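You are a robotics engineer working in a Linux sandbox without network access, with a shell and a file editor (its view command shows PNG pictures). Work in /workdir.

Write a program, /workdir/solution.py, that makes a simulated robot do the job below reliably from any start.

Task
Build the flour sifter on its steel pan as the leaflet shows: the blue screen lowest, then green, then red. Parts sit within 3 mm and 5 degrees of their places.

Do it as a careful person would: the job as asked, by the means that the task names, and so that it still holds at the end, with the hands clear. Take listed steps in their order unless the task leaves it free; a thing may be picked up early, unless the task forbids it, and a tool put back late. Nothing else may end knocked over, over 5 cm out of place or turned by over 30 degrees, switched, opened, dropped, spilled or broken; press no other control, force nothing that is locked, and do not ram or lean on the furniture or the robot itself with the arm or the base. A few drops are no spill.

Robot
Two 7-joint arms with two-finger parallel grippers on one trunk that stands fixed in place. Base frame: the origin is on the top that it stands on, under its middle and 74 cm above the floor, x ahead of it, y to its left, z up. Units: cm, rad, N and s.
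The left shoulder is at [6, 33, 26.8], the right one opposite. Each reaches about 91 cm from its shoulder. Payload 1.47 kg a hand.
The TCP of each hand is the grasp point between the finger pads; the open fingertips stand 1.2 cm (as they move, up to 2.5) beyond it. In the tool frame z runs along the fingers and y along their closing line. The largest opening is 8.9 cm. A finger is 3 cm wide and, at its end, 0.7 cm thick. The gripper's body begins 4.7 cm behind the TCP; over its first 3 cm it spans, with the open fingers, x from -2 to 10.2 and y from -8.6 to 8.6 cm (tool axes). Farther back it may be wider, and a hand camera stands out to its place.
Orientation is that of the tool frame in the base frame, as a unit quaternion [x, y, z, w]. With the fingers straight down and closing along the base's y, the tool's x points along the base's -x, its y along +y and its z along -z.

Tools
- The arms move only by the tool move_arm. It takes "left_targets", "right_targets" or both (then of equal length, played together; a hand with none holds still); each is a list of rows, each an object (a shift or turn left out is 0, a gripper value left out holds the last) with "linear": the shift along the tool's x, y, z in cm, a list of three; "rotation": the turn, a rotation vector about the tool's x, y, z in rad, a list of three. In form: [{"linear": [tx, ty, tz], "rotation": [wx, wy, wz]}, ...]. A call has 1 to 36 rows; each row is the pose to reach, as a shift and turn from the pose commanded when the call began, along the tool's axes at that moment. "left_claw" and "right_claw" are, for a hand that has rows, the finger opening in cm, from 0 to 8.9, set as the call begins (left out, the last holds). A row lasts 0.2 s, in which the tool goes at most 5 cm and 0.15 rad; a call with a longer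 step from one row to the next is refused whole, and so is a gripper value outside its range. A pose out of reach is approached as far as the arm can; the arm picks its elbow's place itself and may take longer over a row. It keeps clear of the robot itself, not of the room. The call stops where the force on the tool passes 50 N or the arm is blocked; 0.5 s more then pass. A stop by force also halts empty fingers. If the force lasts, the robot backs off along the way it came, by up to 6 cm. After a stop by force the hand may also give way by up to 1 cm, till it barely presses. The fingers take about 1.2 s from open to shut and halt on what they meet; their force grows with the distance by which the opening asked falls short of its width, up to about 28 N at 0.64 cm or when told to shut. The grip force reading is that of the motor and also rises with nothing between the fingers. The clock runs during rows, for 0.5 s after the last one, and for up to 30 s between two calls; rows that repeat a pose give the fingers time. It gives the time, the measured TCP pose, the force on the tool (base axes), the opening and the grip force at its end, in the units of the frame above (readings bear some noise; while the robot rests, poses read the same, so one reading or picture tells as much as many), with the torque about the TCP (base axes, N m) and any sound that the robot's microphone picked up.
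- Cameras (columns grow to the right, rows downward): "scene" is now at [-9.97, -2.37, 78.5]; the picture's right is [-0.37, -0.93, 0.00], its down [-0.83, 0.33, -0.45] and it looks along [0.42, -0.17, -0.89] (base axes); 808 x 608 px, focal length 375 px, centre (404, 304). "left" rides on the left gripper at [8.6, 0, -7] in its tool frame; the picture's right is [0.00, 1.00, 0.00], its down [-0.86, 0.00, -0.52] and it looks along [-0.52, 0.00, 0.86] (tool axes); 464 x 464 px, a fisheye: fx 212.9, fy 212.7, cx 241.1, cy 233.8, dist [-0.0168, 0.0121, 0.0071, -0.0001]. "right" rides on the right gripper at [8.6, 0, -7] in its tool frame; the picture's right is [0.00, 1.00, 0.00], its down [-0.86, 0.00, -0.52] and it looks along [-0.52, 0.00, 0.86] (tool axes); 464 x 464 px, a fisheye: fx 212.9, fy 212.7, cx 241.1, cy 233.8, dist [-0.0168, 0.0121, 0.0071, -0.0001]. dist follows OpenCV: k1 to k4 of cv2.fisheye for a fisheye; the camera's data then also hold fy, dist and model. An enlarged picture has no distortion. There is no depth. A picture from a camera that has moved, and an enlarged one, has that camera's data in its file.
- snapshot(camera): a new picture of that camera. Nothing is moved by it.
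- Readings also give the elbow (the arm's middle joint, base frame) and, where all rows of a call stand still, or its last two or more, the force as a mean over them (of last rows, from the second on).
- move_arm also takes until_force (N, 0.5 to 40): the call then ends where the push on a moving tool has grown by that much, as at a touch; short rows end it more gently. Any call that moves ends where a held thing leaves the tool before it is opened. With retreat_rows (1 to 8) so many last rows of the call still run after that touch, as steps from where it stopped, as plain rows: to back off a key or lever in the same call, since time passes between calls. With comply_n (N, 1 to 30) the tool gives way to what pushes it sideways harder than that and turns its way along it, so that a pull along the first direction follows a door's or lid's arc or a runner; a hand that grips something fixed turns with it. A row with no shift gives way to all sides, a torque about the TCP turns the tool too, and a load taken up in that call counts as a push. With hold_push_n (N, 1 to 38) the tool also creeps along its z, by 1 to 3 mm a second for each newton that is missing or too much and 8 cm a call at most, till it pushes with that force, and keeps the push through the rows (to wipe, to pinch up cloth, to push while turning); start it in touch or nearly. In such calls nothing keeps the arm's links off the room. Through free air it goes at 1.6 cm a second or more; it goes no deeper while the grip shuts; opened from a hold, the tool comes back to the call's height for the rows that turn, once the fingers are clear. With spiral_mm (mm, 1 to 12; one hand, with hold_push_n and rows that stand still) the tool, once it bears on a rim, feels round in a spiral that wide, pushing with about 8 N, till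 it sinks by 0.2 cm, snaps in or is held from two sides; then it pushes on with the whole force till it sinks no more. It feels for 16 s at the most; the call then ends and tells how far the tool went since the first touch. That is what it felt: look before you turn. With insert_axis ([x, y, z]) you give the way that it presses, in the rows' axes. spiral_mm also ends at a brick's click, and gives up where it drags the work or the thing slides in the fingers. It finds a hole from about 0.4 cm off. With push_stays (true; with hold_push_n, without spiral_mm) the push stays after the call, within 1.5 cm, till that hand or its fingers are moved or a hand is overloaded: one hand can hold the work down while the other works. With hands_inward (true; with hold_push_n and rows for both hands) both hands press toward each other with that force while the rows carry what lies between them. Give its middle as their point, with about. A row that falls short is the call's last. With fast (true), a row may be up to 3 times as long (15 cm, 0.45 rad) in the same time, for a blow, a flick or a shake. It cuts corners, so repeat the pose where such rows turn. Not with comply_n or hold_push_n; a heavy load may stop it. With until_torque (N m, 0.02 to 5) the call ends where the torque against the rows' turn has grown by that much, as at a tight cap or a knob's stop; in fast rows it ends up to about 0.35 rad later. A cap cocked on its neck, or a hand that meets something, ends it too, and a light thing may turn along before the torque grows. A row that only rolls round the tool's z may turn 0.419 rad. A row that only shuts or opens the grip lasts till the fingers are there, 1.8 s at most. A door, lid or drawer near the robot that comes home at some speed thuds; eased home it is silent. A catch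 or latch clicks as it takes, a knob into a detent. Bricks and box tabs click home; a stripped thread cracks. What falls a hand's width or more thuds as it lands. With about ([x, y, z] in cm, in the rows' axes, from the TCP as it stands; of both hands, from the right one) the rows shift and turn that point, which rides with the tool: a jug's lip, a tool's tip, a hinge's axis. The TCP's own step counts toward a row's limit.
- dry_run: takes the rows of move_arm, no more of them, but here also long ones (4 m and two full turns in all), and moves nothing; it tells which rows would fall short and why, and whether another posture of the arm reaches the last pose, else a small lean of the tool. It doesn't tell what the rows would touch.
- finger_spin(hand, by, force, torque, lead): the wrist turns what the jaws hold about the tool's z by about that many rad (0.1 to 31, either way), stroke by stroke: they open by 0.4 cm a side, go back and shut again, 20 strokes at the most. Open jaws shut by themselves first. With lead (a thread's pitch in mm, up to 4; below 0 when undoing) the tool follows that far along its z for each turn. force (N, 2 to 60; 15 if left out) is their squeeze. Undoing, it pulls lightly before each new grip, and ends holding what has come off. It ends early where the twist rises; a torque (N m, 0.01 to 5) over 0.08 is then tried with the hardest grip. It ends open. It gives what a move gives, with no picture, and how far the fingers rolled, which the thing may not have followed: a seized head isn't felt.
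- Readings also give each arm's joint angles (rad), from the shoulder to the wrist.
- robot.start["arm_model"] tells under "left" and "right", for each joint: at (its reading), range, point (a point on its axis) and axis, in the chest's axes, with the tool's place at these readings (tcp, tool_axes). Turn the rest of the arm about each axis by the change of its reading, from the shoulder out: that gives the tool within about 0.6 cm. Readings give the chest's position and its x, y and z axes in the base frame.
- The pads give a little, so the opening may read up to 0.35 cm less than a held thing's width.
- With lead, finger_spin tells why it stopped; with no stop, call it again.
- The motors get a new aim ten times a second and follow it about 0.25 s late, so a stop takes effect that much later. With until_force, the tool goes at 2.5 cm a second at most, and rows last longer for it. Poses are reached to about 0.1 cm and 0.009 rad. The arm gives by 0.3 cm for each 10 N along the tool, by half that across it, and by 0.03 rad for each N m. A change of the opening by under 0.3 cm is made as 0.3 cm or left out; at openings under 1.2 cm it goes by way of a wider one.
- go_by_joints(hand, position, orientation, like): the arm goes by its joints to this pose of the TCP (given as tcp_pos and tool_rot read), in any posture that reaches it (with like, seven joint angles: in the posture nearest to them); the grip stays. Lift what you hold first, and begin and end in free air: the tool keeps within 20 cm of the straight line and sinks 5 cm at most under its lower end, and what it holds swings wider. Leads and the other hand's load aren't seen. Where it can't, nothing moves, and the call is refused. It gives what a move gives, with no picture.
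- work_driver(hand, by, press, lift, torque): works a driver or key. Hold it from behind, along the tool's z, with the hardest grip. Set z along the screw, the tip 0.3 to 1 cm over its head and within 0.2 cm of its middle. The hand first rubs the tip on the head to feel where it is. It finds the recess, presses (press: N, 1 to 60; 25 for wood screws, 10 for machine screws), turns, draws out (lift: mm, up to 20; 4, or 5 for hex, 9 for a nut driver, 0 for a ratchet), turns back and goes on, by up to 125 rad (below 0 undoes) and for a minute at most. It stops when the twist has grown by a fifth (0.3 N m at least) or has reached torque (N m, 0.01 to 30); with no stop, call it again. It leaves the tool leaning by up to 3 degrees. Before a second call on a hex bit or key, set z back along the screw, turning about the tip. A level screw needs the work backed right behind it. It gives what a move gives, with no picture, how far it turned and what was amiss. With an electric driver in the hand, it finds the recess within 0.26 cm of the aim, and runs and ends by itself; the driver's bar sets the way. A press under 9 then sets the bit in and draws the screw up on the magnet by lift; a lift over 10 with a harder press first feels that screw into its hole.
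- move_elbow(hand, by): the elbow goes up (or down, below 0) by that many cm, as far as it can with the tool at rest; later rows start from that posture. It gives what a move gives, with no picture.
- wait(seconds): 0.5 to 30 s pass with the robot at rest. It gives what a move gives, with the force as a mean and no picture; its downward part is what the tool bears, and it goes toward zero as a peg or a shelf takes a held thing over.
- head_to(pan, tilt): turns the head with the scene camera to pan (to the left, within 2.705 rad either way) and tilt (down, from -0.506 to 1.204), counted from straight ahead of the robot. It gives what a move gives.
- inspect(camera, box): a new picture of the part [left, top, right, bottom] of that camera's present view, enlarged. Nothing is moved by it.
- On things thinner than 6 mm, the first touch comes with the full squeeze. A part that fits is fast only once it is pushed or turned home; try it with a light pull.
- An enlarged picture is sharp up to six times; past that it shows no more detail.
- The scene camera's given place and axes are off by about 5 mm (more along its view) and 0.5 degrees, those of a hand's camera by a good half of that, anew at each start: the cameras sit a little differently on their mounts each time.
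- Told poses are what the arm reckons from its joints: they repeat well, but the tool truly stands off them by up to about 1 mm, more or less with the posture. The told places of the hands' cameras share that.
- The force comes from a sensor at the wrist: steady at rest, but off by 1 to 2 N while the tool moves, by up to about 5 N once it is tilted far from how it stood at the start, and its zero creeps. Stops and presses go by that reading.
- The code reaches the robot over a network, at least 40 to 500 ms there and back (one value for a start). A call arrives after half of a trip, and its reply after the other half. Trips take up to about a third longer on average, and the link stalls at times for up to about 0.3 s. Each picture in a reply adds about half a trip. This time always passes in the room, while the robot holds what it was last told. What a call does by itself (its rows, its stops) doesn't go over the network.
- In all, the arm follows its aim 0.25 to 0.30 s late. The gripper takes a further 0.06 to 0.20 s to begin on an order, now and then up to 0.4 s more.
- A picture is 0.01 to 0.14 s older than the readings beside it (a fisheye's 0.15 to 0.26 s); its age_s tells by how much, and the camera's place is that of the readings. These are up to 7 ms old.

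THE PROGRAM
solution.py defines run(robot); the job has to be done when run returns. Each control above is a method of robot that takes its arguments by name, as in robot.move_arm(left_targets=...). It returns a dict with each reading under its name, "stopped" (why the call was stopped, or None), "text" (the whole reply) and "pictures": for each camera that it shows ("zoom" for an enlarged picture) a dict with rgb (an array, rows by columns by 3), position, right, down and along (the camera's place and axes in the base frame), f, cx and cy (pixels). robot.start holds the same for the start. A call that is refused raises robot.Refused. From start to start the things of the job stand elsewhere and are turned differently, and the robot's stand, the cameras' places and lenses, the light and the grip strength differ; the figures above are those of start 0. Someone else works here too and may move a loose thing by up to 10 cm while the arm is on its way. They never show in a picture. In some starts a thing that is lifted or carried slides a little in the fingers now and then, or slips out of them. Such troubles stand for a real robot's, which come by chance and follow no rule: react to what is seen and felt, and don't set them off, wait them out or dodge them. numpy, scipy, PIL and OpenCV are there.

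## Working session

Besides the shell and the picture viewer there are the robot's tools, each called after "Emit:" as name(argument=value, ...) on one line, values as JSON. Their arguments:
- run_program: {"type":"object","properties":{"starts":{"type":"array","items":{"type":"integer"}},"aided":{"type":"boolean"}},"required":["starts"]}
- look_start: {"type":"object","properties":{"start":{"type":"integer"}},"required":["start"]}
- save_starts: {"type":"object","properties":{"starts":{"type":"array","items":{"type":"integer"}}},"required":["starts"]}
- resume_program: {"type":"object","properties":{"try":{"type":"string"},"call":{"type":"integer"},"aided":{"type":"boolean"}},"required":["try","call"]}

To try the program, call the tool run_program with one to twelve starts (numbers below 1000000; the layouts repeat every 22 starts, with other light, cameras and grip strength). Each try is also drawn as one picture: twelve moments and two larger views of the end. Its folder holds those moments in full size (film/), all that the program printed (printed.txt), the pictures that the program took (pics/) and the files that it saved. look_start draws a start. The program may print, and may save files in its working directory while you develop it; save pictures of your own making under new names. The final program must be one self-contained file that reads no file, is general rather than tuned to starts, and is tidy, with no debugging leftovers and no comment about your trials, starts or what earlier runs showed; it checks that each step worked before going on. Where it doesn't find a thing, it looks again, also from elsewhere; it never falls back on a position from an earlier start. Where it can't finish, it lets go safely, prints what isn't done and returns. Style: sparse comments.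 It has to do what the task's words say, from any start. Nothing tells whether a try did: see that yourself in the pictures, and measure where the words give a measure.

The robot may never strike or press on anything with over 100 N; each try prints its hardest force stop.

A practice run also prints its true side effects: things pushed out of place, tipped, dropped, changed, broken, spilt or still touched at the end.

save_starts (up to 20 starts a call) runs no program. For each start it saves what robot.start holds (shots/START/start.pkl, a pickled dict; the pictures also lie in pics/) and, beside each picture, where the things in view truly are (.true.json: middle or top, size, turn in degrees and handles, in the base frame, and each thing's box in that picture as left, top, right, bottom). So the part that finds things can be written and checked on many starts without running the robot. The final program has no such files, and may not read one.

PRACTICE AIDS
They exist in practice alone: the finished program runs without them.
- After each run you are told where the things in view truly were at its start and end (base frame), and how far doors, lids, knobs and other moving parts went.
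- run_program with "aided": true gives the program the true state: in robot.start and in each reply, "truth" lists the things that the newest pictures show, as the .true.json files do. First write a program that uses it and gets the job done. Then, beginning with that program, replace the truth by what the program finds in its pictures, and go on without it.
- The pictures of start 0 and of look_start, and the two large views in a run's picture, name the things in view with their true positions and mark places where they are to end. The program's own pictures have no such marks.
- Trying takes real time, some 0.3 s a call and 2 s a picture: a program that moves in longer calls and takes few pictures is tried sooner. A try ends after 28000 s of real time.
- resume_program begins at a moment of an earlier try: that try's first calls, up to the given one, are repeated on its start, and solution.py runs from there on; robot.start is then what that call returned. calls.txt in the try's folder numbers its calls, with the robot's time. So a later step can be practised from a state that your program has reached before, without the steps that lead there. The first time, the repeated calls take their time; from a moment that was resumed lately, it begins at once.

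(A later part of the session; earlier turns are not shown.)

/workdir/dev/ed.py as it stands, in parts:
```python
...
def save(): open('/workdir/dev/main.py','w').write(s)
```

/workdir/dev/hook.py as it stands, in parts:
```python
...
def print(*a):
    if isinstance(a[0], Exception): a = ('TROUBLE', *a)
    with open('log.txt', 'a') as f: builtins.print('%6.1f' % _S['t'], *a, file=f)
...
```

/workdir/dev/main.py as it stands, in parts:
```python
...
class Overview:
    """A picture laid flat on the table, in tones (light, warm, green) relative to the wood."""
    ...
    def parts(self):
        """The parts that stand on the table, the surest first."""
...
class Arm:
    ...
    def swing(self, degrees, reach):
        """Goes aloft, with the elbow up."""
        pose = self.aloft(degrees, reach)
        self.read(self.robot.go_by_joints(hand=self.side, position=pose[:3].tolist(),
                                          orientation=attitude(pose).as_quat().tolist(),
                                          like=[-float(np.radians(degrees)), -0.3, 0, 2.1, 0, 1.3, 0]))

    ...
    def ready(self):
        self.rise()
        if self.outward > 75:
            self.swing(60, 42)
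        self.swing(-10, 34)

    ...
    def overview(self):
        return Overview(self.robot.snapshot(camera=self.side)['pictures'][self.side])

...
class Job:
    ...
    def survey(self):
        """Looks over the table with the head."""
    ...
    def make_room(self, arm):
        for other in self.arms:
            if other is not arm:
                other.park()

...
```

Emit:
run_program(starts=[1000,1001,1002,1003,1004,1005,1006,1007,1008,1009,1010,1011])

```text
start 1000: the program ran to its end; ended at 310 s after 219 calls; force stops 0; side effects: none; picture: runs/040_start1000/film.png
truly, at the start (base frame, cm): sifter pan middle [26.6, 6.0, 1.8], turned -48.0 degrees; sieve frame middle [5.8, 16.5, 2.0], turned -24.0 degrees; fine screen middle [27.5, -13.3, 1.1], turned -63.0 degrees; sweeper middle [18.9, 18.5, 0.8], turned 26.0 degrees; sieve frame middle [12.8, -11.7, 2.0], turned -2.0 degrees; medium screen middle [40.8, 13.6, 1.1], turned -147.0 degrees; sweeper middle [37.9, -19.6, 0.8], turned -179.0 degrees; sieve frame middle [39.3, 30.0, 2.0], turned 94.0 degrees; coarse screen middle [29.1, -27.2, 1.1], turned 174.0 degrees; sweeper middle [13.6, -1.7, 0.8], turned -167.0 degrees; sifter lid middle [43.5, -5.0, 1.5], turned -90.0 degrees; flour sifter leaflet middle [58.4, 2.0, 13.3], turned -90.0 degrees; spindle middle [36.5, 42.8, 8.1], turned -90.0 degrees
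truly, at the end (base frame, cm): sifter pan middle [26.6, 6.0, 1.8], turned -48.0 degrees; sieve frame middle [26.6, 6.0, 11.5], turned -24.0 degrees; fine screen middle [26.7, 6.0, 5.0], turned -63.0 degrees; sweeper middle [27.4, 6.2, 11.7], turned 10.0 degrees; sieve frame middle [26.7, 6.0, 4.9], turned 25.0 degrees; medium screen middle [26.6, 6.0, 8.3], turned -163.0 degrees; sweeper middle [26.0, 5.7, 8.4], turned -151.0 degrees; sieve frame middle [26.7, 6.1, 8.2], turned 47.0 degrees; coarse screen middle [26.6, 6.1, 11.6], turned -141.0 degrees; sweeper middle [26.2, 5.6, 5.1], turned -137.0 degrees; sifter lid middle [26.7, 6.0, 14.3], turned -75.0 degrees
The sifter is built.

start 1001: the program ran to its end; ended at 678 s after 387 calls; force stops 0; side effects: none; picture: runs/040_start1001/film.png
truly, at the start (base frame, cm): sifter pan middle [27.7, 5.4, 1.8], turned 86.0 degrees; sieve frame middle [16.4, 6.5, 2.0], turned 85.0 degrees; fine screen middle [41.7, -7.5, 1.1], turned -65.0 degrees; sweeper middle [20.2, 16.6, 0.8], turned -74.0 degrees; sieve frame middle [15.9, -7.1, 2.0], turned -108.0 degrees; medium screen middle [35.5, 22.1, 1.1], turned -176.0 degrees; sweeper middle [38.9, -29.4, 0.8], turned -96.0 degrees; sieve frame middle [22.5, 33.7, 2.0], turned 15.0 degrees; coarse screen middle [28.2, -32.2, 1.1], turned 15.0 degrees; sweeper middle [19.8, -21.4, 0.8], turned 136.0 degrees; sifter lid middle [40.7, 6.0, 1.5], turned -34.0 degrees; flour sifter leaflet middle [58.5, 5.2, 13.3], turned -90.0 degrees; spindle middle [36.5, 42.8, 8.1], turned -90.0 degrees
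truly, at the end (base frame, cm): sifter pan middle [27.7, 5.4, 1.8], turned 86.0 degrees; sieve frame middle [27.7, 5.4, 8.2], turned 88.0 degrees; sieve frame middle [27.7, 5.4, 4.9], turned -127.0 degrees; medium screen middle [27.7, 5.4, 8.3], turned -176.0 degrees; sweeper middle [28.1, 4.8, 11.7], turned -50.0 degrees; sieve frame middle [27.7, 5.3, 11.5], turned 42.0 degrees; coarse screen middle [27.6, 5.4, 11.6], turned 75.0 degrees; sweeper middle [27.4, 6.0, 8.4], turned 115.0 degrees; sifter lid middle [27.7, 5.4, 14.3], turned -34.0 degrees
Setback: the frame is not where it was
Setback: the sweeper is not where it was
Setback: the sweeper is not where it was
Setback: the green screen is not where it was
Setback: the sweeper is not where it was
Setback: the sweeper is not where it was
Setback: the sweeper is not between the fingers
Setback: the frame is not where it was
Setback: the lid is not where it was
The sifter is built.

start 1002: the program ran to its end; ended at 416 s after 236 calls; force stops 0; side effects: none; picture: runs/040_start1002/film.png
truly, at the start (base frame, cm): sifter pan middle [32.4, 0.1, 1.8], turned 3.0 degrees; sieve frame middle [17.5, 12.2, 2.0], turned 135.0 degrees; fine screen middle [31.5, -18.0, 1.1], turned -77.0 degrees; sweeper middle [47.8, 12.0, 0.8], turned -110.0 degrees; sieve frame middle [10.5, -16.6, 2.0], turned 79.0 degrees; medium screen middle [37.2, 18.9, 1.1], turned 161.0 degrees; sweeper middle [46.3, -21.1, 0.8], turned 131.0 degrees; sieve frame middle [24.1, 29.5, 2.0], turned 141.0 degrees; coarse screen middle [32.8, -37.9, 1.1], turned 91.0 degrees; sweeper middle [16.3, -2.1, 0.8], turned 35.0 degrees; sifter lid middle [46.7, -4.0, 1.5], turned -98.0 degrees; flour sifter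 leaflet middle [63.4, -3.0, 13.3], turned -90.0 degrees; spindle middle [41.5, 37.8, 8.1], turned -90.0 degrees
truly, at the end (base frame, cm): sifter pan middle [32.4, 0.2, 1.8], turned 3.0 degrees; sieve frame middle [32.5, 0.2, 4.9], turned 121.0 degrees; fine screen middle [32.5, 0.2, 5.0], turned -61.0 degrees; sweeper middle [32.2, -0.5, 11.7], turned -111.0 degrees; sieve frame middle [32.5, 0.2, 8.2], turned 113.0 degrees; medium screen middle [32.5, 0.2, 8.3], turned 146.0 degrees; sweeper middle [32.0, 0.7, 8.4], turned 131.0 degrees; sieve frame middle [32.5, 0.1, 11.5], turned 172.0 degrees; coarse screen middle [32.5, 0.2, 11.6], turned 136.0 degrees; sifter lid middle [32.5, 0.2, 14.3], turned -98.0 degrees
The sifter is built.

start 1003: the program ran to its end; ended at 364 s after 227 calls; force stops 0; side effects: none; picture: runs/040_start1003/film.png
truly, at the start (base frame, cm): sifter pan middle [26.7, -1.6, 1.8], turned 94.0 degrees; sieve frame middle [25.9, 10.9, 2.0], turned 52.0 degrees; fine screen middle [54.8, -34.1, 1.1], turned 62.0 degrees; sweeper middle [43.4, 29.1, 0.8], turned 36.0 degrees; sieve frame middle [12.0, -5.5, 2.0], turned -108.0 degrees; medium screen middle [40.0, 9.2, 1.1], turned -58.0 degrees; sweeper middle [20.2, -26.9, 0.8], turned 47.0 degrees; sieve frame middle [11.3, 10.9, 2.0], turned -87.0 degrees; coarse screen middle [41.9, -33.7, 1.1], turned -14.0 degrees; sweeper middle [30.0, 25.5, 0.8], turned 143.0 degrees; sifter lid middle [39.2, -19.8, 1.5], turned -100.0 degrees; flour sifter leaflet middle [63.4, -3.0, 13.3], turned -90.0 degrees; spindle middle [41.5, 37.8, 8.1], turned -90.0 degrees
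truly, at the end (base frame, cm): sifter pan middle [26.7, -1.6, 1.8], turned 94.0 degrees; sieve frame middle [26.8, -1.6, 8.2], turned 53.0 degrees; fine screen middle [26.7, -1.6, 5.0], turned 122.0 degrees; sweeper middle [27.4, -1.2, 8.4], turned 36.0 degrees; sieve frame middle [26.7, -1.6, 4.9], turned -91.0 degrees; medium screen middle [26.8, -1.7, 8.3], turned -73.0 degrees; sieve frame middle [26.8, -1.6, 11.5], turned -70.0 degrees; coarse screen middle [26.7, -1.6, 11.6], turned 30.0 degrees; sweeper middle [26.6, -0.8, 5.1], turned 98.0 degrees; sifter lid middle [26.8, -1.6, 14.3], turned -84.0 degrees
The sifter is built.

start 1004: the program ran to its end; ended at 410 s after 225 calls; force stops 0; side effects: none; picture: runs/040_start1004/film.png
truly, at the start (base frame, cm): sifter pan middle [29.4, 2.4, 1.8], turned 178.0 degrees; sieve frame middle [15.3, 13.1, 2.0], turned -152.0 degrees; fine screen middle [30.1, -12.9, 1.1], turned -106.0 degrees; sweeper middle [42.4, 20.6, 0.8], turned 34.0 degrees; sieve frame middle [15.5, -3.5, 2.0], turned -172.0 degrees; medium screen middle [27.9, 14.7, 1.1], turned -96.0 degrees; sweeper middle [45.6, -27.8, 0.8], turned 67.0 degrees; sieve frame middle [21.1, 30.2, 2.0], turned -152.0 degrees; coarse screen middle [12.9, -16.5, 1.1], turned -61.0 degrees; sweeper middle [39.8, 11.1, 0.8], turned -62.0 degrees; sifter lid middle [43.5, -5.0, 1.5], turned -90.0 degrees; flour sifter leaflet middle [58.4, 2.0, 13.3], turned -90.0 degrees; spindle middle [36.5, 42.8, 8.1], turned -90.0 degrees
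truly, at the end (base frame, cm): sifter pan middle [29.4, 2.3, 1.8], turned 178.0 degrees; sieve frame middle [29.4, 2.3, 8.2], turned -152.0 degrees; fine screen middle [29.4, 2.3, 5.0], turned -106.0 degrees; sweeper middle [30.0, 2.8, 8.4], turned 34.0 degrees; sieve frame middle [29.4, 2.3, 4.9], turned -164.0 degrees; medium screen middle [29.4, 2.3, 8.3], turned -111.0 degrees; sweeper middle [29.3, 3.1, 11.7], turned 97.0 degrees; sieve frame middle [29.3, 2.4, 11.5], turned -150.0 degrees; coarse screen middle [29.4, 2.4, 11.6], turned -47.0 degrees; sweeper middle [29.9, 2.0, 5.1], turned -32.0 degrees; sifter lid middle [29.4, 2.4, 14.3], turned -90.0 degrees
The sifter is built.

start 1005: the program ran to its end; ended at 325 s after 225 calls; force stops 0; side effects: none; picture: runs/040_start1005/film.png
truly, at the start (base frame, cm): sifter pan middle [34.1, -3.2, 1.8], turned -92.0 degrees; sieve frame middle [21.0, 10.0, 2.0], turned 113.0 degrees; fine screen middle [33.9, -19.8, 1.1], turned -31.0 degrees; sweeper middle [19.6, 25.7, 0.8], turned 166.0 degrees; sieve frame middle [17.8, -12.0, 2.0], turned 69.0 degrees; medium screen middle [37.6, 10.6, 1.1], turned -79.0 degrees; sweeper middle [15.2, -25.1, 0.8], turned -163.0 degrees; sieve frame middle [38.9, 25.4, 2.0], turned -170.0 degrees; coarse screen middle [36.2, -34.6, 1.1], turned -99.0 degrees; sweeper middle [47.3, 3.3, 0.8], turned -93.0 degrees; sifter lid middle [47.5, -8.4, 1.5], turned -86.0 degrees; flour sifter leaflet middle [63.9, -3.0, 13.3], turned -89.0 degrees
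truly, at the end (base frame, cm): sifter pan middle [34.1, -3.2, 1.8], turned -92.0 degrees; sieve frame middle [34.1, -3.2, 4.9], turned 106.0 degrees; fine screen middle [34.2, -3.1, 5.0], turned -16.0 degrees; sweeper middle [33.4, -2.9, 11.7], turned 159.0 degrees; sieve frame middle [34.0, -3.2, 8.2], turned 68.0 degrees; medium screen middle [34.1, -3.1, 8.3], turned -79.0 degrees; sweeper middle [33.4, -3.2, 8.4], turned -169.0 degrees; sieve frame middle [34.1, -3.1, 11.5], turned 143.0 degrees; coarse screen middle [34.1, -3.2, 11.6], turned -54.0 degrees; sweeper middle [34.1, -3.9, 5.1], turned -93.0 degrees; sifter lid middle [34.1, -3.2, 14.3], turned -86.0 degrees
The sifter is built.

start 1006: the program ran to its end; ended at 354 s after 225 calls; force stops 0; side effects: none; picture: runs/040_start1006/film.png
truly, at the start (base frame, cm): sifter pan middle [35.0, -13.0, 1.8], turned -90.0 degrees; sieve frame middle [19.3, -0.7, 2.0], turned -81.0 degrees; fine screen middle [22.6, -16.1, 1.1], turned 19.0 degrees; sweeper middle [53.6, 14.6, 0.8], turned 80.0 degrees; sieve frame middle [40.3, -43.8, 2.0], turned -136.0 degrees; medium screen middle [45.5, -9.4, 1.1], turned -10.0 degrees; sweeper middle [37.0, -24.4, 0.8], turned 160.0 degrees; sieve frame middle [24.0, 14.4, 2.0], turned 81.0 degrees; coarse screen middle [24.0, -33.9, 1.1], turned 15.0 degrees; sweeper middle [47.6, 2.1, 0.8], turned -72.0 degrees; sifter lid middle [48.2, -20.6, 1.5], turned -91.0 degrees; flour sifter leaflet middle [63.4, -13.0, 13.3], turned -90.0 degrees; spindle middle [41.5, 27.8, 8.1], turned -90.0 degrees; light switch rocker middle [73.4, -65.0, 45.3], turned to 7.0 degrees (shut -7.0, open 7.0); spindle holder middle [41.5, 27.8, 1.5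], turned -90.0 degrees
truly, at the end (base frame, cm): sifter pan middle [35.0, -13.0, 1.8], turned -90.0 degrees; sieve frame middle [35.1, -13.0, 4.9], turned -113.0 degrees; fine screen middle [35.1, -12.9, 5.0], turned 18.0 degrees; sweeper middle [34.8, -12.3, 11.7], turned 110.0 degrees; sieve frame middle [35.1, -13.0, 8.2], turned -92.0 degrees; medium screen middle [35.1, -13.0, 8.3], turned -25.0 degrees; sweeper middle [34.5, -13.4, 8.4], turned -141.0 degrees; sieve frame middle [35.0, -12.9, 11.5], turned 50.0 degrees; coarse screen middle [35.0, -12.9, 11.6], turned 44.0 degrees; sweeper middle [35.3, -13.7, 5.1], turned -71.0 degrees; sifter lid middle [35.1, -13.0, 14.3], turned -92.0 degrees
truly, parts that move: light switch rocker turns from -7 (shut) to 7 (open) degrees: 7 at the start, 7 to 7 on the way, 7 at the end
The sifter is built.

start 1007: the program ran to its end; ended at 324 s after 217 calls; force stops 0; side effects: none; picture: runs/040_start1007/film.png
truly, at the start (base frame, cm): sifter pan middle [29.6, 1.9, 1.8], turned -82.0 degrees; sieve frame middle [11.2, 11.3, 2.0], turned 164.0 degrees; fine screen middle [45.1, -26.1, 1.1], turned 16.0 degrees; sweeper middle [36.8, 26.3, 0.8], turned 119.0 degrees; sieve frame middle [19.4, -11.8, 2.0], turned -134.0 degrees; medium screen middle [28.2, 15.6, 1.1], turned -120.0 degrees; sweeper middle [19.3, -0.2, 0.8], turned 127.0 degrees; sieve frame middle [25.4, 29.0, 2.0], turned -85.0 degrees; coarse screen middle [40.5, -13.4, 1.1], turned -158.0 degrees; sweeper middle [48.7, 33.3, 0.8], turned 127.0 degrees; sifter lid middle [41.8, 2.3, 1.5], turned -21.0 degrees; flour sifter leaflet middle [59.1, 1.9, 13.3], turned -89.0 degrees; spindle middle [36.5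, 42.8, 8.1], turned -90.0 degrees
truly, at the end (base frame, cm): sifter pan middle [29.6, 1.9, 1.8], turned -82.0 degrees; sieve frame middle [29.6, 1.9, 4.9], turned 136.0 degrees; fine screen middle [29.6, 1.9, 5.0], turned 46.0 degrees; sweeper middle [29.6, 2.7, 5.1], turned 90.0 degrees; sieve frame middle [29.6, 2.0, 8.2], turned -119.0 degrees; medium screen middle [29.6, 2.0, 8.3], turned -135.0 degrees; sweeper middle [28.9, 1.8, 11.7], turned -173.0 degrees; sieve frame middle [29.6, 1.9, 11.5], turned -72.0 degrees; coarse screen middle [29.6, 1.9, 11.6], turned -157.0 degrees; sweeper middle [29.5, 2.8, 8.4], turned 98.0 degrees; sifter lid middle [29.6, 2.0, 14.3], turned -21.0 degrees
The sifter is built.

start 1008: the program ran to its end; ended at 350 s after 223 calls; force stops 0; side effects: none; picture: runs/040_start1008/film.png
truly, at the start (base frame, cm): sifter pan middle [35.2, -17.6, 1.8], turned -63.0 degrees; sieve frame middle [23.0, 1.9, 2.0], turned -121.0 degrees; fine screen middle [42.7, -31.5, 1.1], turned -83.0 degrees; sweeper middle [34.5, 6.1, 0.8], turned -131.0 degrees; sieve frame middle [11.3, -15.0, 2.0], turned -72.0 degrees; medium screen middle [23.2, -13.1, 1.1], turned 7.0 degrees; sweeper middle [42.8, -44.4, 0.8], turned -129.0 degrees; sieve frame middle [46.9, 17.2, 2.0], turned 87.0 degrees; coarse screen middle [26.7, -33.5, 1.1], turned 6.0 degrees; sweeper middle [40.0, -5.1, 0.8], turned 170.0 degrees; sifter lid middle [48.2, -19.4, 1.5], turned -92.0 degrees; flour sifter leaflet middle [64.4, -10.2, 13.3], turned -89.0 degrees; light switch rocker middle [73.4, -65.0, 45.3], turned to 7.0 degrees (shut -7.0, open 7.0); spindle middle [41.5, 27.8, 8.1], turned -90.0 degrees
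truly, at the end (base frame, cm): sifter pan middle [35.2, -17.6, 1.8], turned -63.0 degrees; sieve frame middle [35.2, -17.6, 4.9], turned -138.0 degrees; fine screen middle [35.2, -17.6, 5.0], turned -68.0 degrees; sweeper middle [34.6, -17.9, 11.7], turned -146.0 degrees; sieve frame middle [35.2, -17.6, 8.2], turned -71.0 degrees; medium screen middle [35.2, -17.6, 8.3], turned 7.0 degrees; sweeper middle [35.3, -18.3, 5.1], turned -83.0 degrees; sieve frame middle [35.2, -17.5, 11.5], turned 60.0 degrees; coarse screen middle [35.2, -17.5, 11.6], turned 36.0 degrees; sweeper middle [34.5, -17.5, 8.4], turned 171.0 degrees; sifter lid middle [35.2, -17.5, 14.3], turned -92.0 degrees
truly, parts that move: light switch rocker turns from -7 (shut) to 7 (open) degrees: 7 at the start, 7 to 7 on the way, 7 at the end
The sifter is built.

start 1009: the program ran to its end; ended at 353 s after 221 calls; force stops 0; side effects: none; picture: runs/040_start1009/film.png
truly, at the start (base frame, cm): sifter pan middle [28.7, -0.2, 1.8], turned -93.0 degrees; sieve frame middle [19.2, 18.5, 2.0], turned -3.0 degrees; fine screen middle [28.0, -12.2, 1.1], turned -77.0 degrees; sweeper middle [46.2, 32.2, 0.8], turned -102.0 degrees; sieve frame middle [12.3, 0.0, 2.0], turned -169.0 degrees; medium screen middle [30.5, 11.8, 1.1], turned 179.0 degrees; sweeper middle [15.9, -20.8, 0.8], turned 82.0 degrees; sieve frame middle [25.3, 29.8, 2.0], turned 179.0 degrees; coarse screen middle [35.4, -25.1, 1.1], turned 33.0 degrees; sweeper middle [43.0, 10.7, 0.8], turned -38.0 degrees; sifter lid middle [43.5, -5.0, 1.5], turned -90.0 degrees; flour sifter leaflet middle [58.4, 2.0, 13.3], turned -90.0 degrees
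truly, at the end (base frame, cm): sifter pan middle [28.7, -0.2, 1.8], turned -93.0 degrees; sieve frame middle [28.8, -0.2, 11.5], turned -5.0 degrees; fine screen middle [28.8, -0.2, 5.0], turned -77.0 degrees; sweeper middle [28.1, -0.6, 8.4], turned -147.0 degrees; sieve frame middle [28.7, -0.2, 4.9], turned -153.0 degrees; medium screen middle [28.8, -0.2, 8.3], turned 179.0 degrees; sieve frame middle [28.8, -0.2, 8.2], turned 179.0 degrees; coarse screen middle [28.8, -0.2, 11.6], turned 63.0 degrees; sweeper middle [29.4, -0.7, 5.1], turned -38.0 degrees; sifter lid middle [28.7, -0.2, 14.3], turned -90.0 degrees
The sifter is built.

start 1010: the program ran to its end; ended at 445 s after 245 calls; force stops 0; side effects: none; picture: runs/040_start1010/film.png
truly, at the start (base frame, cm): sifter pan middle [31.3, 0.7, 1.8], turned 2.0 degrees; sieve frame middle [13.8, 9.7, 2.0], turned 166.0 degrees; fine screen middle [38.5, -10.5, 1.1], turned -90.0 degrees; sweeper middle [55.8, 31.6, 0.8], turned -16.0 degrees; sieve frame middle [27.2, -13.4, 2.0], turned -167.0 degrees; medium screen middle [34.1, 15.2, 1.1], turned -87.0 degrees; sweeper middle [53.1, -30.6, 0.8], turned -151.0 degrees; sieve frame middle [33.0, 27.3, 2.0], turned -165.0 degrees; coarse screen middle [32.1, -28.9, 1.1], turned -102.0 degrees; sweeper middle [41.2, 5.2, 0.8], turned 165.0 degrees; sifter lid middle [48.5, -5.0, 1.5], turned -90.0 degrees; flour sifter leaflet middle [63.4, 2.0, 13.3], turned -90.0 degrees; spindle middle [41.5, 42.8, 8.1], turned -90.0 degrees; light switch rocker middle [73.4, -50.0, 45.3], turned to 7.0 degrees (shut -7.0, open 7.0); spindle holder middle [41.5, 42.8, 1.5], turned -90.0 degrees
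truly, at the end (base frame, cm): sifter pan middle [31.3, 0.7, 1.8], turned 2.0 degrees; sieve frame middle [31.3, 0.6, 8.2], turned 151.0 degrees; fine screen middle [31.3, 0.6, 5.0], turned -105.0 degrees; sweeper middle [31.0, 0.0, 11.7], turned -121.0 degrees; sieve frame middle [31.3, 0.6, 4.9], turned -173.0 degrees; medium screen middle [31.3, 0.6, 8.3], turned -87.0 degrees; sweeper middle [30.9, 0.0, 8.4], turned -121.0 degrees; sieve frame middle [31.3, 0.7, 11.5], turned 150.0 degrees; coarse screen middle [31.4, 0.6, 11.6], turned -73.0 degrees; sweeper middle [30.6, 0.8, 5.1], turned 165.0 degrees; sifter lid middle [31.3, 0.6, 14.3], turned -90.0 degrees
truly, parts that move: light switch rocker turns from -7 (shut) to 7 (open) degrees: 7 at the start, 7 to 7 on the way, 7 at the end
Setback: the frame is not between the fingers
The sifter is built.

start 1011: the program ran to its end; ended at 432 s after 268 calls; force stops 0; side effects: none; picture: runs/040_start1011/film.png
truly, at the start (base frame, cm): sifter pan middle [34.6, -1.4, 1.8], turned -93.0 degrees; sieve frame middle [19.7, 8.5, 2.0], turned -16.0 degrees; fine screen middle [45.7, -15.3, 1.1], turned -73.0 degrees; sweeper middle [46.7, 12.0, 0.8], turned -62.0 degrees; sieve frame middle [20.7, -5.3, 2.0], turned 164.0 degrees; medium screen middle [33.6, 10.1, 1.1], turned -75.0 degrees; sweeper middle [34.7, -13.2, 0.8], turned 2.0 degrees; sieve frame middle [30.9, 24.1, 2.0], turned 144.0 degrees; coarse screen middle [29.4, -24.5, 1.1], turned -103.0 degrees; sweeper middle [42.2, 25.1, 0.8], turned 88.0 degrees; sifter lid middle [47.9, 1.2, 1.5], turned 94.0 degrees; flour sifter leaflet middle [64.2, -4.8, 13.3], turned -89.0 degrees; spindle middle [41.5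, 37.8, 8.1], turned -90.0 degrees; spindle holder middle [41.5, 37.8, 1.5], turned -90.0 degrees
truly, at the end (base frame, cm): sifter pan middle [29.6, 0.4, 1.8], turned -92.0 degrees; sieve frame middle [29.6, 0.3, 8.2], turned -35.0 degrees; fine screen middle [29.6, 0.4, 5.0], turned -58.0 degrees; sweeper middle [29.8, -0.3, 11.7], turned -78.0 degrees; sieve frame middle [29.6, 0.4, 4.9], turned 149.0 degrees; medium screen middle [29.6, 0.3, 8.3], turned -75.0 degrees; sweeper middle [30.3, 0.4, 5.1], turned 3.0 degrees; sieve frame middle [29.6, 0.3, 11.5], turned 113.0 degrees; coarse screen middle [29.7, 0.3, 11.6], turned -88.0 degrees; sweeper middle [29.9, 1.1, 8.4], turned 71.0 degrees; sifter lid middle [29.6, 0.3, 14.3], turned 94.0 degrees
Setback: the stack is not seen where it was
Setback: the stack is not seen where it was
Setback: the stack is not clear to build on
The sifter is built.
```

```bash
cd /workdir; ls runs/040_start1001 runs/040_start1001/pics | head -150; cat runs/040_start1001/calls.txt | cut -c1-150 | head -90
```

```text
runs/040_start1001:
calls.txt
film
film.png
pics
printed.txt
solution.py

runs/040_start1001/pics:
000_left.json
000_left.png
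000_right.json
000_right.png
000_scene.json
000_scene.png
014_zoom.json
014_zoom.png
022_zoom.json
022_zoom.png
032_zoom.json
032_zoom.png
040_zoom.json
040_zoom.png
048_zoom.json
048_zoom.png
049_zoom.json
049_zoom.png
056_zoom.json
056_zoom.png
057_zoom.json
057_zoom.png
066_zoom.json
066_zoom.png
073_zoom.json
073_zoom.png
074_zoom.json
074_zoom.png
081_zoom.json
081_zoom.png
082_zoom.json
082_zoom.png
090_zoom.json
090_zoom.png
098_zoom.json
098_zoom.png
106_zoom.json
106_zoom.png
114_zoom.json
114_zoom.png
122_zoom.json
122_zoom.png
129_zoom.json
129_zoom.png
130_zoom.json
130_zoom.png
131_zoom.json
131_zoom.png
136_zoom.json
136_zoom.png
137_zoom.json
137_zoom.png
146_zoom.json
146_zoom.png
152_zoom.json
152_zoom.png
153_zoom.json
153_zoom.png
159_zoom.json
159_zoom.png
160_zoom.json
160_zoom.png
173_zoom.json
173_zoom.png
179_zoom.json
179_zoom.png
186_zoom.json
186_zoom.png
193_zoom.json
193_zoom.png
194_zoom.json
194_zoom.png
199_zoom.json
199_zoom.png
201_zoom.json
201_zoom.png
208_zoom.json
208_zoom.png
215_zoom.json
215_zoom.png
217_right.json
217_right.png
219_right.json
219_right.png
221_right.json
221_right.png
231_zoom.json
231_zoom.png
239_zoom.json
239_zoom.png
241_right.json
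241_right.png
243_right.json
243_right.png
246_right.json
246_right.png
248_right.json
248_right.png
253_left.json
253_left.png
255_left.json
255_left.png
258_left.json
258_left.png
263_zoom.json
263_zoom.png
276_zoom.json
276_zoom.png
278_right.json
278_right.png
280_right.json
280_right.png
282_right.json
282_right.png
288_zoom.json
288_zoom.png
294_zoom.json
294_zoom.png
295_zoom.json
295_zoom.png
296_zoom.json
296_zoom.png
302_zoom.json
302_zoom.png
303_zoom.json
303_zoom.png
315_zoom.json
315_zoom.png
321_zoom.json
321_zoom.png
323_right.json
323_right.png
325_right.json
325_right.png
327_right.json
327_right.png
333_zoom.json
333_zoom.png
339_zoom.json
339_zoom.png
340_zoom.json
1 0.2 s dry_run
2 1.8 s move_arm
3 2.0 s dry_run
4 3.8 s move_arm
5 7.4 s go_by_joints
6 10.6 s go_by_joints
7 13.6 s go_by_joints
8 17.6 s go_by_joints
9 20.8 s go_by_joints
10 22.1 s head_to
11 22.3 s inspect
12 26.1 s go_by_joints
13 29.3 s go_by_joints
14 29.9 s dry_run
15 31.8 s move_arm
16 36.7 s move_arm
17 36.9 s inspect
18 37.7 s dry_run
19 40.1 s move_arm
20 42.5 s go_by_joints
21 45.6 s go_by_joints
22 48.6 s go_by_joints
23 49.8 s head_to
24 50.0 s inspect
25 54.2 s go_by_joints
26 56.5 s go_by_joints
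27 57.1 s dry_run
28 59.9 s move_arm
29 64.3 s move_arm
30 64.5 s inspect
31 65.0 s dry_run
32 66.4 s move_arm
33 69.4 s move_arm
34 70.9 s move_arm
35 74.1 s move_arm
36 74.3 s inspect
37 74.8 s inspect
38 76.7 s move_arm
39 79.0 s move_arm
40 80.5 s move_arm
41 82.1 s move_arm
42 82.3 s inspect
43 82.8 s inspect
44 83.3 s dry_run
45 85.4 s move_arm
46 86.9 s go_by_joints
47 87.4 s dry_run
48 88.8 s move_arm
49 92.8 s move_arm
50 93.1 s inspect
51 93.5 s dry_run
52 94.9 s move_arm
53 97.5 s move_arm
54 99.0 s move_arm
55 103.3 s move_arm
56 103.5 s inspect
57 103.9 s inspect
58 105.9 s move_arm
59 109.4 s move_arm
60 110.7 s move_arm
61 112.3 s move_arm
62 112.5 s inspect
63 113.0 s inspect
64 113.5 s dry_run
65 115.6 s move_arm
66 118.5 s go_by_joints
67 119.1 s dry_run
68 120.6 s move_arm
69 123.8 s move_arm
70 124.1 s inspect
71 124.8 s dry_run
72 127.5 s move_arm
73 130.0 s go_by_joints
74 132.4 s go_by_joints
75 133.6 s head_to
76 133.8 s inspect
77 137.7 s go_by_joints
78 140.9 s go_by_joints
79 141.4 s dry_run
80 142.8 s move_arm
81 148.7 s move_arm
82 148.9 s inspect
83 149.8 s dry_run
84 152.3 s move_arm
85 154.8 s go_by_joints
86 157.2 s go_by_joints
87 160.2 s go_by_joints
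88 161.4 s head_to
89 161.7 s inspect
90 165.6 s go_by_joints
```

View /workdir/runs/040_start1001/film.png

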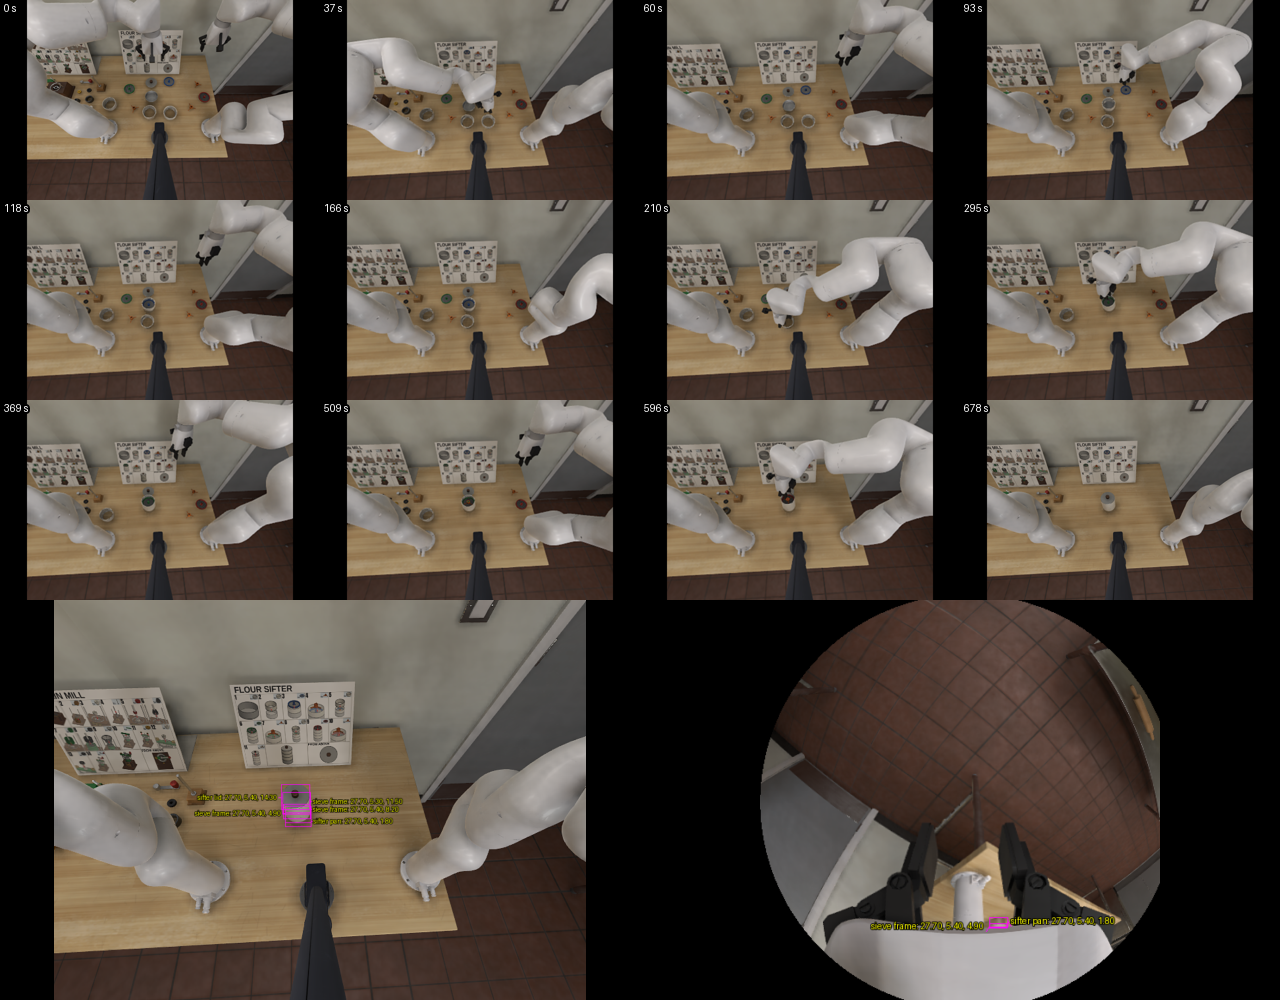

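```bash
cd /workdir; python3 - <<'E'
from PIL import Image, ImageDraw
import glob, json, os
fs=sorted(glob.glob('runs/040_start1001/pics/*_zoom.png'))
print(len(fs))
W=200
n=len(fs); cols=9; rows=(n+cols-1)//cols
im=Image.new('RGB',(cols*W,rows*W))
for i,f in enumerate(fs):
    p=Image.open(f).convert('RGB').resize((W,W))
    ImageDraw.Draw(p).text((3,3),os.path.basename(f)[:3],fill=(255,255,0))
    im.paste(p,((i%cols)*W,(i//cols)*W))
im.save('m.png')
E
```

```text
71
```

View /workdir/m.png

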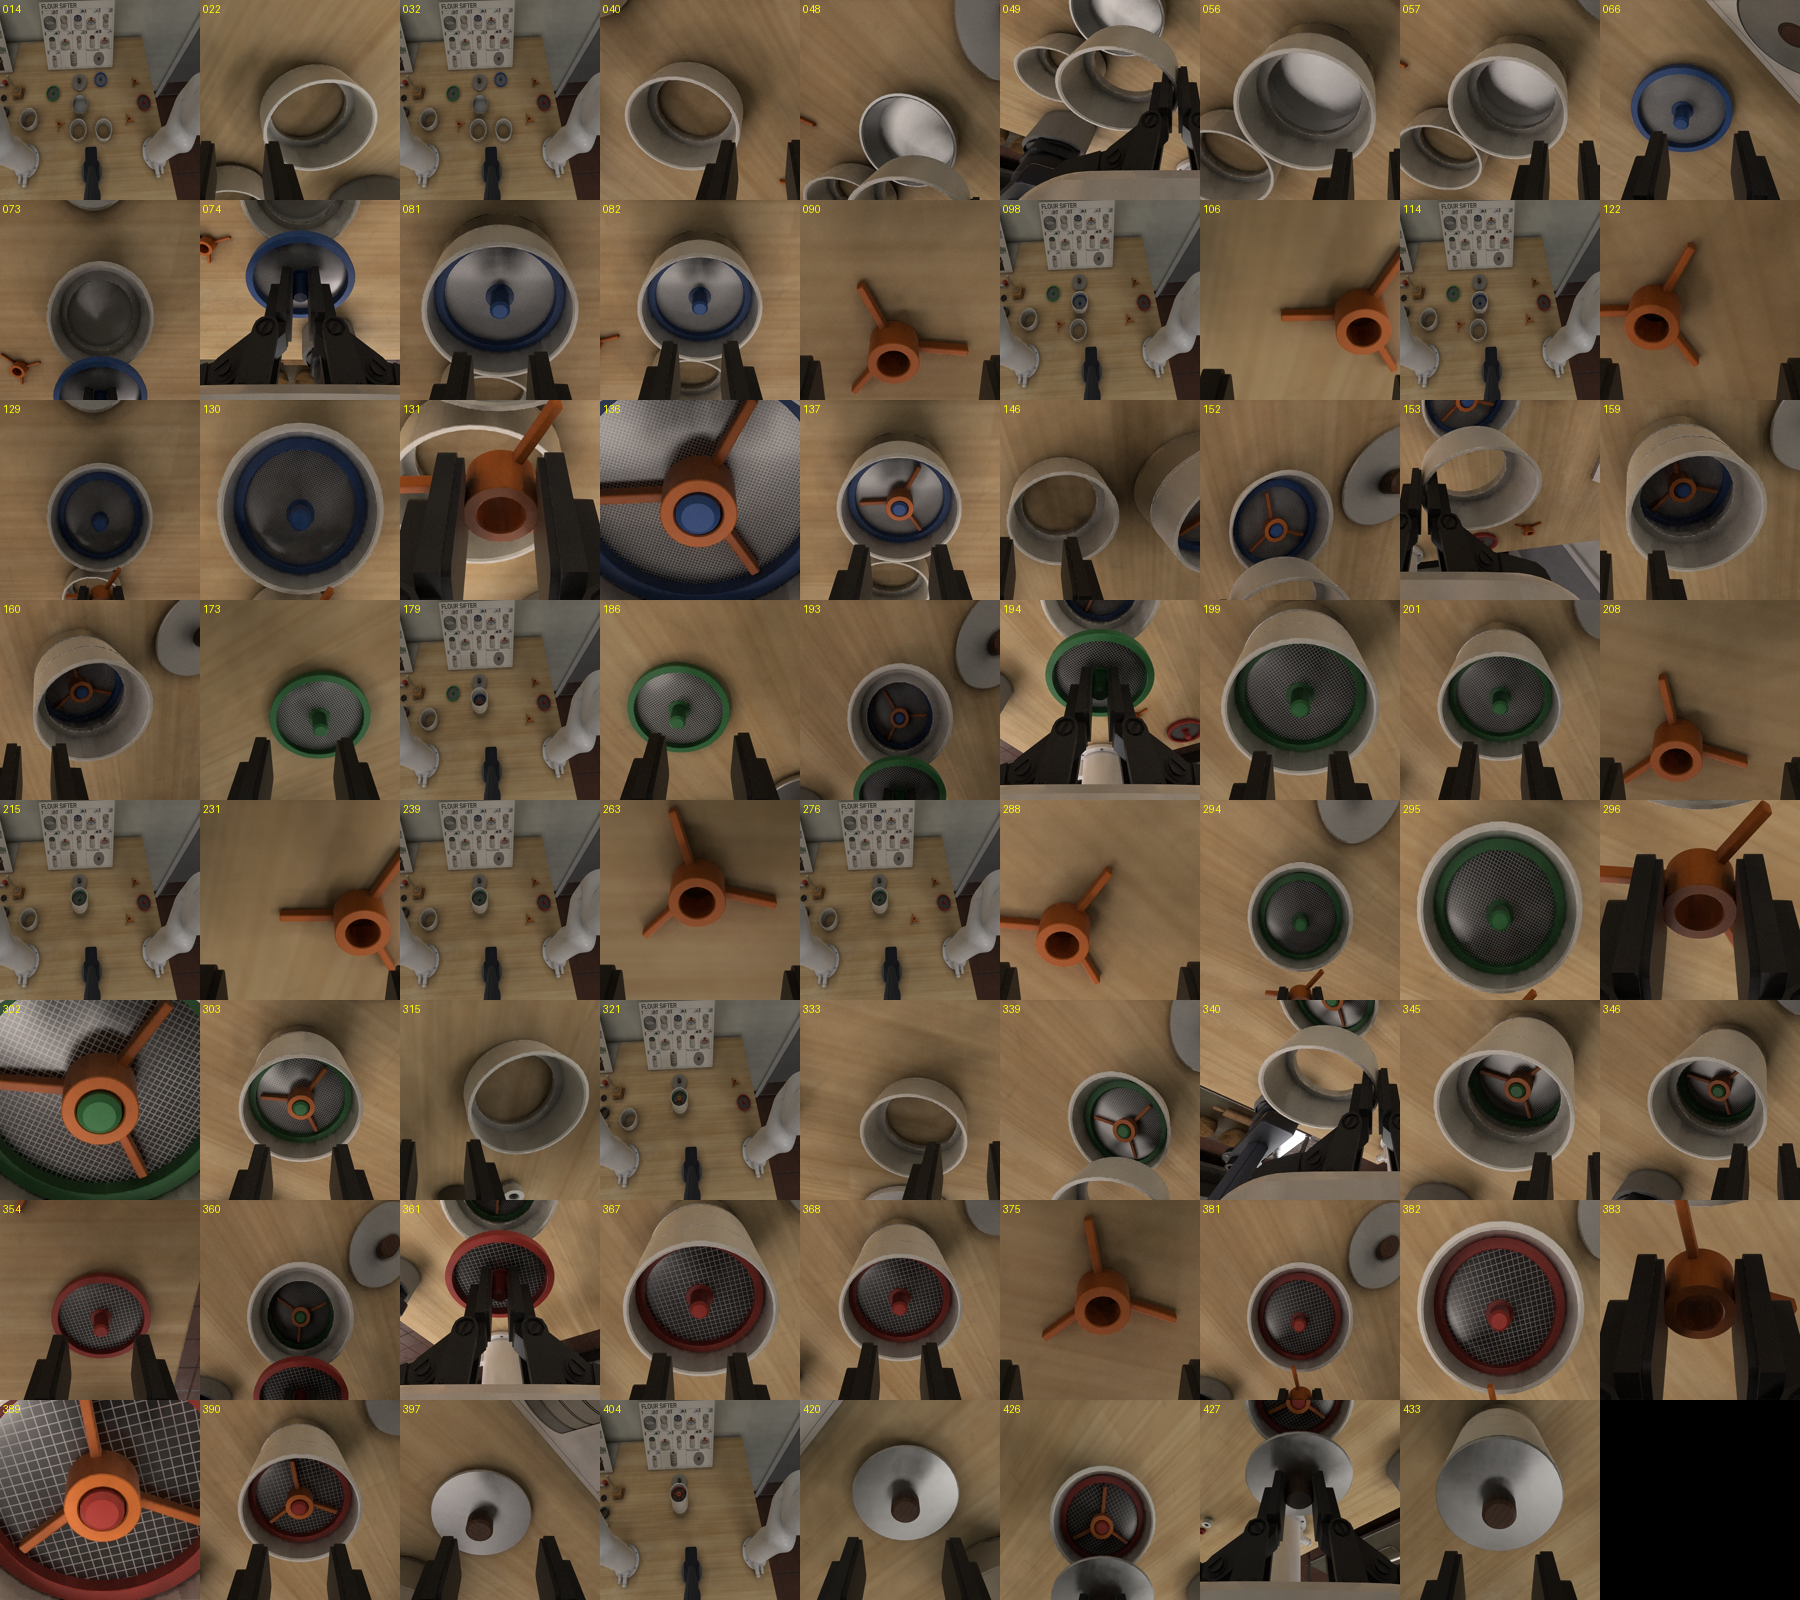

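```bash
cd /workdir; cat > dev/ovcheck.py <<'E'
import sys, json, glob, re, numpy as np
from PIL import Image
sys.path.insert(0,'/workdir/dev')
import main as M
def load(f):
    d=json.load(open(f[:-4]+'.json'))
    p={k:(np.array(v,float) if isinstance(v,list) else v) for k,v in d.items()}
    p['rgb']=np.array(Image.open(f).convert('RGB'))
    return p
if __name__=='__main__':
    f=sys.argv[1]
    p=load(f)
    print({k:v for k,v in p.items() if k!='rgb'})
    for part in M.Overview(p).parts(): print(part.name, part.at.round(1))
E
python3 dev/ovcheck.py runs/040_start1001/pics/014_zoom.png; python3 dev/ovcheck.py runs/040_start1001/pics/032_zoom.png; cat runs/040_start1001/pics/000_scene.json; ls; ls shots | head -100; ls dev
```

```text
{'position': array([-9.21, -0.33, 78.81]), 'right': array([-0.0486, -0.9988,  0.    ]), 'down': array([-0.8679,  0.0422, -0.4949]), 'along': array([ 0.4944, -0.0241, -0.8689]), 'f': 594.9, 'cx': 378.1, 'cy': 290.3, 'age_s': 0.025}
green screen [37.6 22.4  0. ]
blue screen [43.8 -7.4  0. ]
red screen [ 30.2 -32.2   0. ]
lid [43.   6.2  0. ]
sweeper [22.  17.6  0. ]
sweeper [ 22.6 -22.    0. ]
frame [18.2 -7.   0. ]
frame [24.8 34.4  0. ]
frame [18.6  6.8  0. ]
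pan [29.6  5.6  0. ]
sweeper [ 41.6 -29.    0. ]
{'position': array([-9.21, -0.33, 78.81]), 'right': array([-0.0486, -0.9988,  0.    ]), 'down': array([-0.8679,  0.0422, -0.495 ]), 'along': array([ 0.4944, -0.0241, -0.8689]), 'f': 594.9, 'cx': 378.1, 'cy': 290.3, 'age_s': 0.031}
green screen [37.6 22.4  0. ]
blue screen [43.8 -7.4  0. ]
red screen [ 30.2 -32.2   0. ]
lid [43.   6.2  0. ]
sweeper [22.  17.6  0. ]
sweeper [ 22.6 -22.    0. ]
frame [18.2 -7.   0. ]
frame [24.8 34.4  0. ]
frame [18.8  6.8  0. ]
pan [29.6  5.6  0. ]
sweeper [ 41.6 -29.    0. ]
{"position": [-9.67, -0.06, 78.38], "right": [-0.008, -1.0, 0.0], "down": [-0.8993, 0.0072, -0.4373], "along": [0.4373, -0.0035, -0.8993], "f": 368.1, "cx": 404.0, "cy": 304.0, "age_s": 0.027}__pycache__
dev
m.png
m2.png
pics
runs
shots
solution.py
start0
summ.py
0
1
10
11
12
13
14
15
16
17
18
19
2
20
21
22
23
3
4
5
6
7
8
9
acc.pkl
acc.py
acc2.py
aft.py
aided.py
data.py
det.py
ed.py
ev2.py
ev3.py
ev4.py
evalfit.py
evd.py
evd2.py
evs.py
evt.py
fault.py
fit.py
hook.py
kin.py
lean.py
lg.sh
lib0.py
lib1.py
main.py
main_v1.py
main_v2.py
main_v3.py
main_v4.py
main_v5.py
main_v6.py
mk.sh
mks.sh
mont.py
ovcheck.py
prof.py
rect.py
scan.py
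scr.py
sh.py
show.py
stuck.py
t.py
vis.py
```

```bash
cd /workdir; cp dev/main.py dev/main_v7.py; cat dev/ed.py; cat dev/mk.sh; ls shots/0 shots/0/pics; cat > dev/alig.py <<'E'


def run(robot):
    job = Job(robot)
    job.survey()
    names = {'sifter pan': 'pan', 'sieve frame': 'frame', 'fine screen': 'blue screen', 'medium screen': 'green screen',
             'coarse screen': 'red screen', 'sweeper': 'sweeper', 'sifter lid': 'lid'}
    for arm in job.arms:
        job.make_room(arm)
        arm.ready()
        arm.overview()
        arm.swing(-25, 44)
        arm.overview()
        arm.swing(-45, 36)
        arm.overview()
E
cat dev/main.py dev/alig.py > solution.py
```

```text
s=open('/workdir/dev/main.py').read()
def rep(a,b,n=1):
    global s
    assert s.count(a)==n,(a,s.count(a)); s=s.replace(a,b)
def between(a,b,new):
    global s
    i=s.index(a); j=s.index(b,i); s=s[:i]+new+s[j:]
def save(): open('/workdir/dev/main.py','w').write(s)
#!/bin/bash
cd /workdir/dev; (cat main.py hook.py; [ -n "$1" ] && sed "s/_SETS_/$1/" fault.py) > ../solution.py; true
shots/0:
pics
start.pkl

shots/0/pics:
000_left.json
000_left.png
000_left.true.json
000_right.json
000_right.png
000_right.true.json
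000_scene.json
000_scene.png
000_scene.true.json
```

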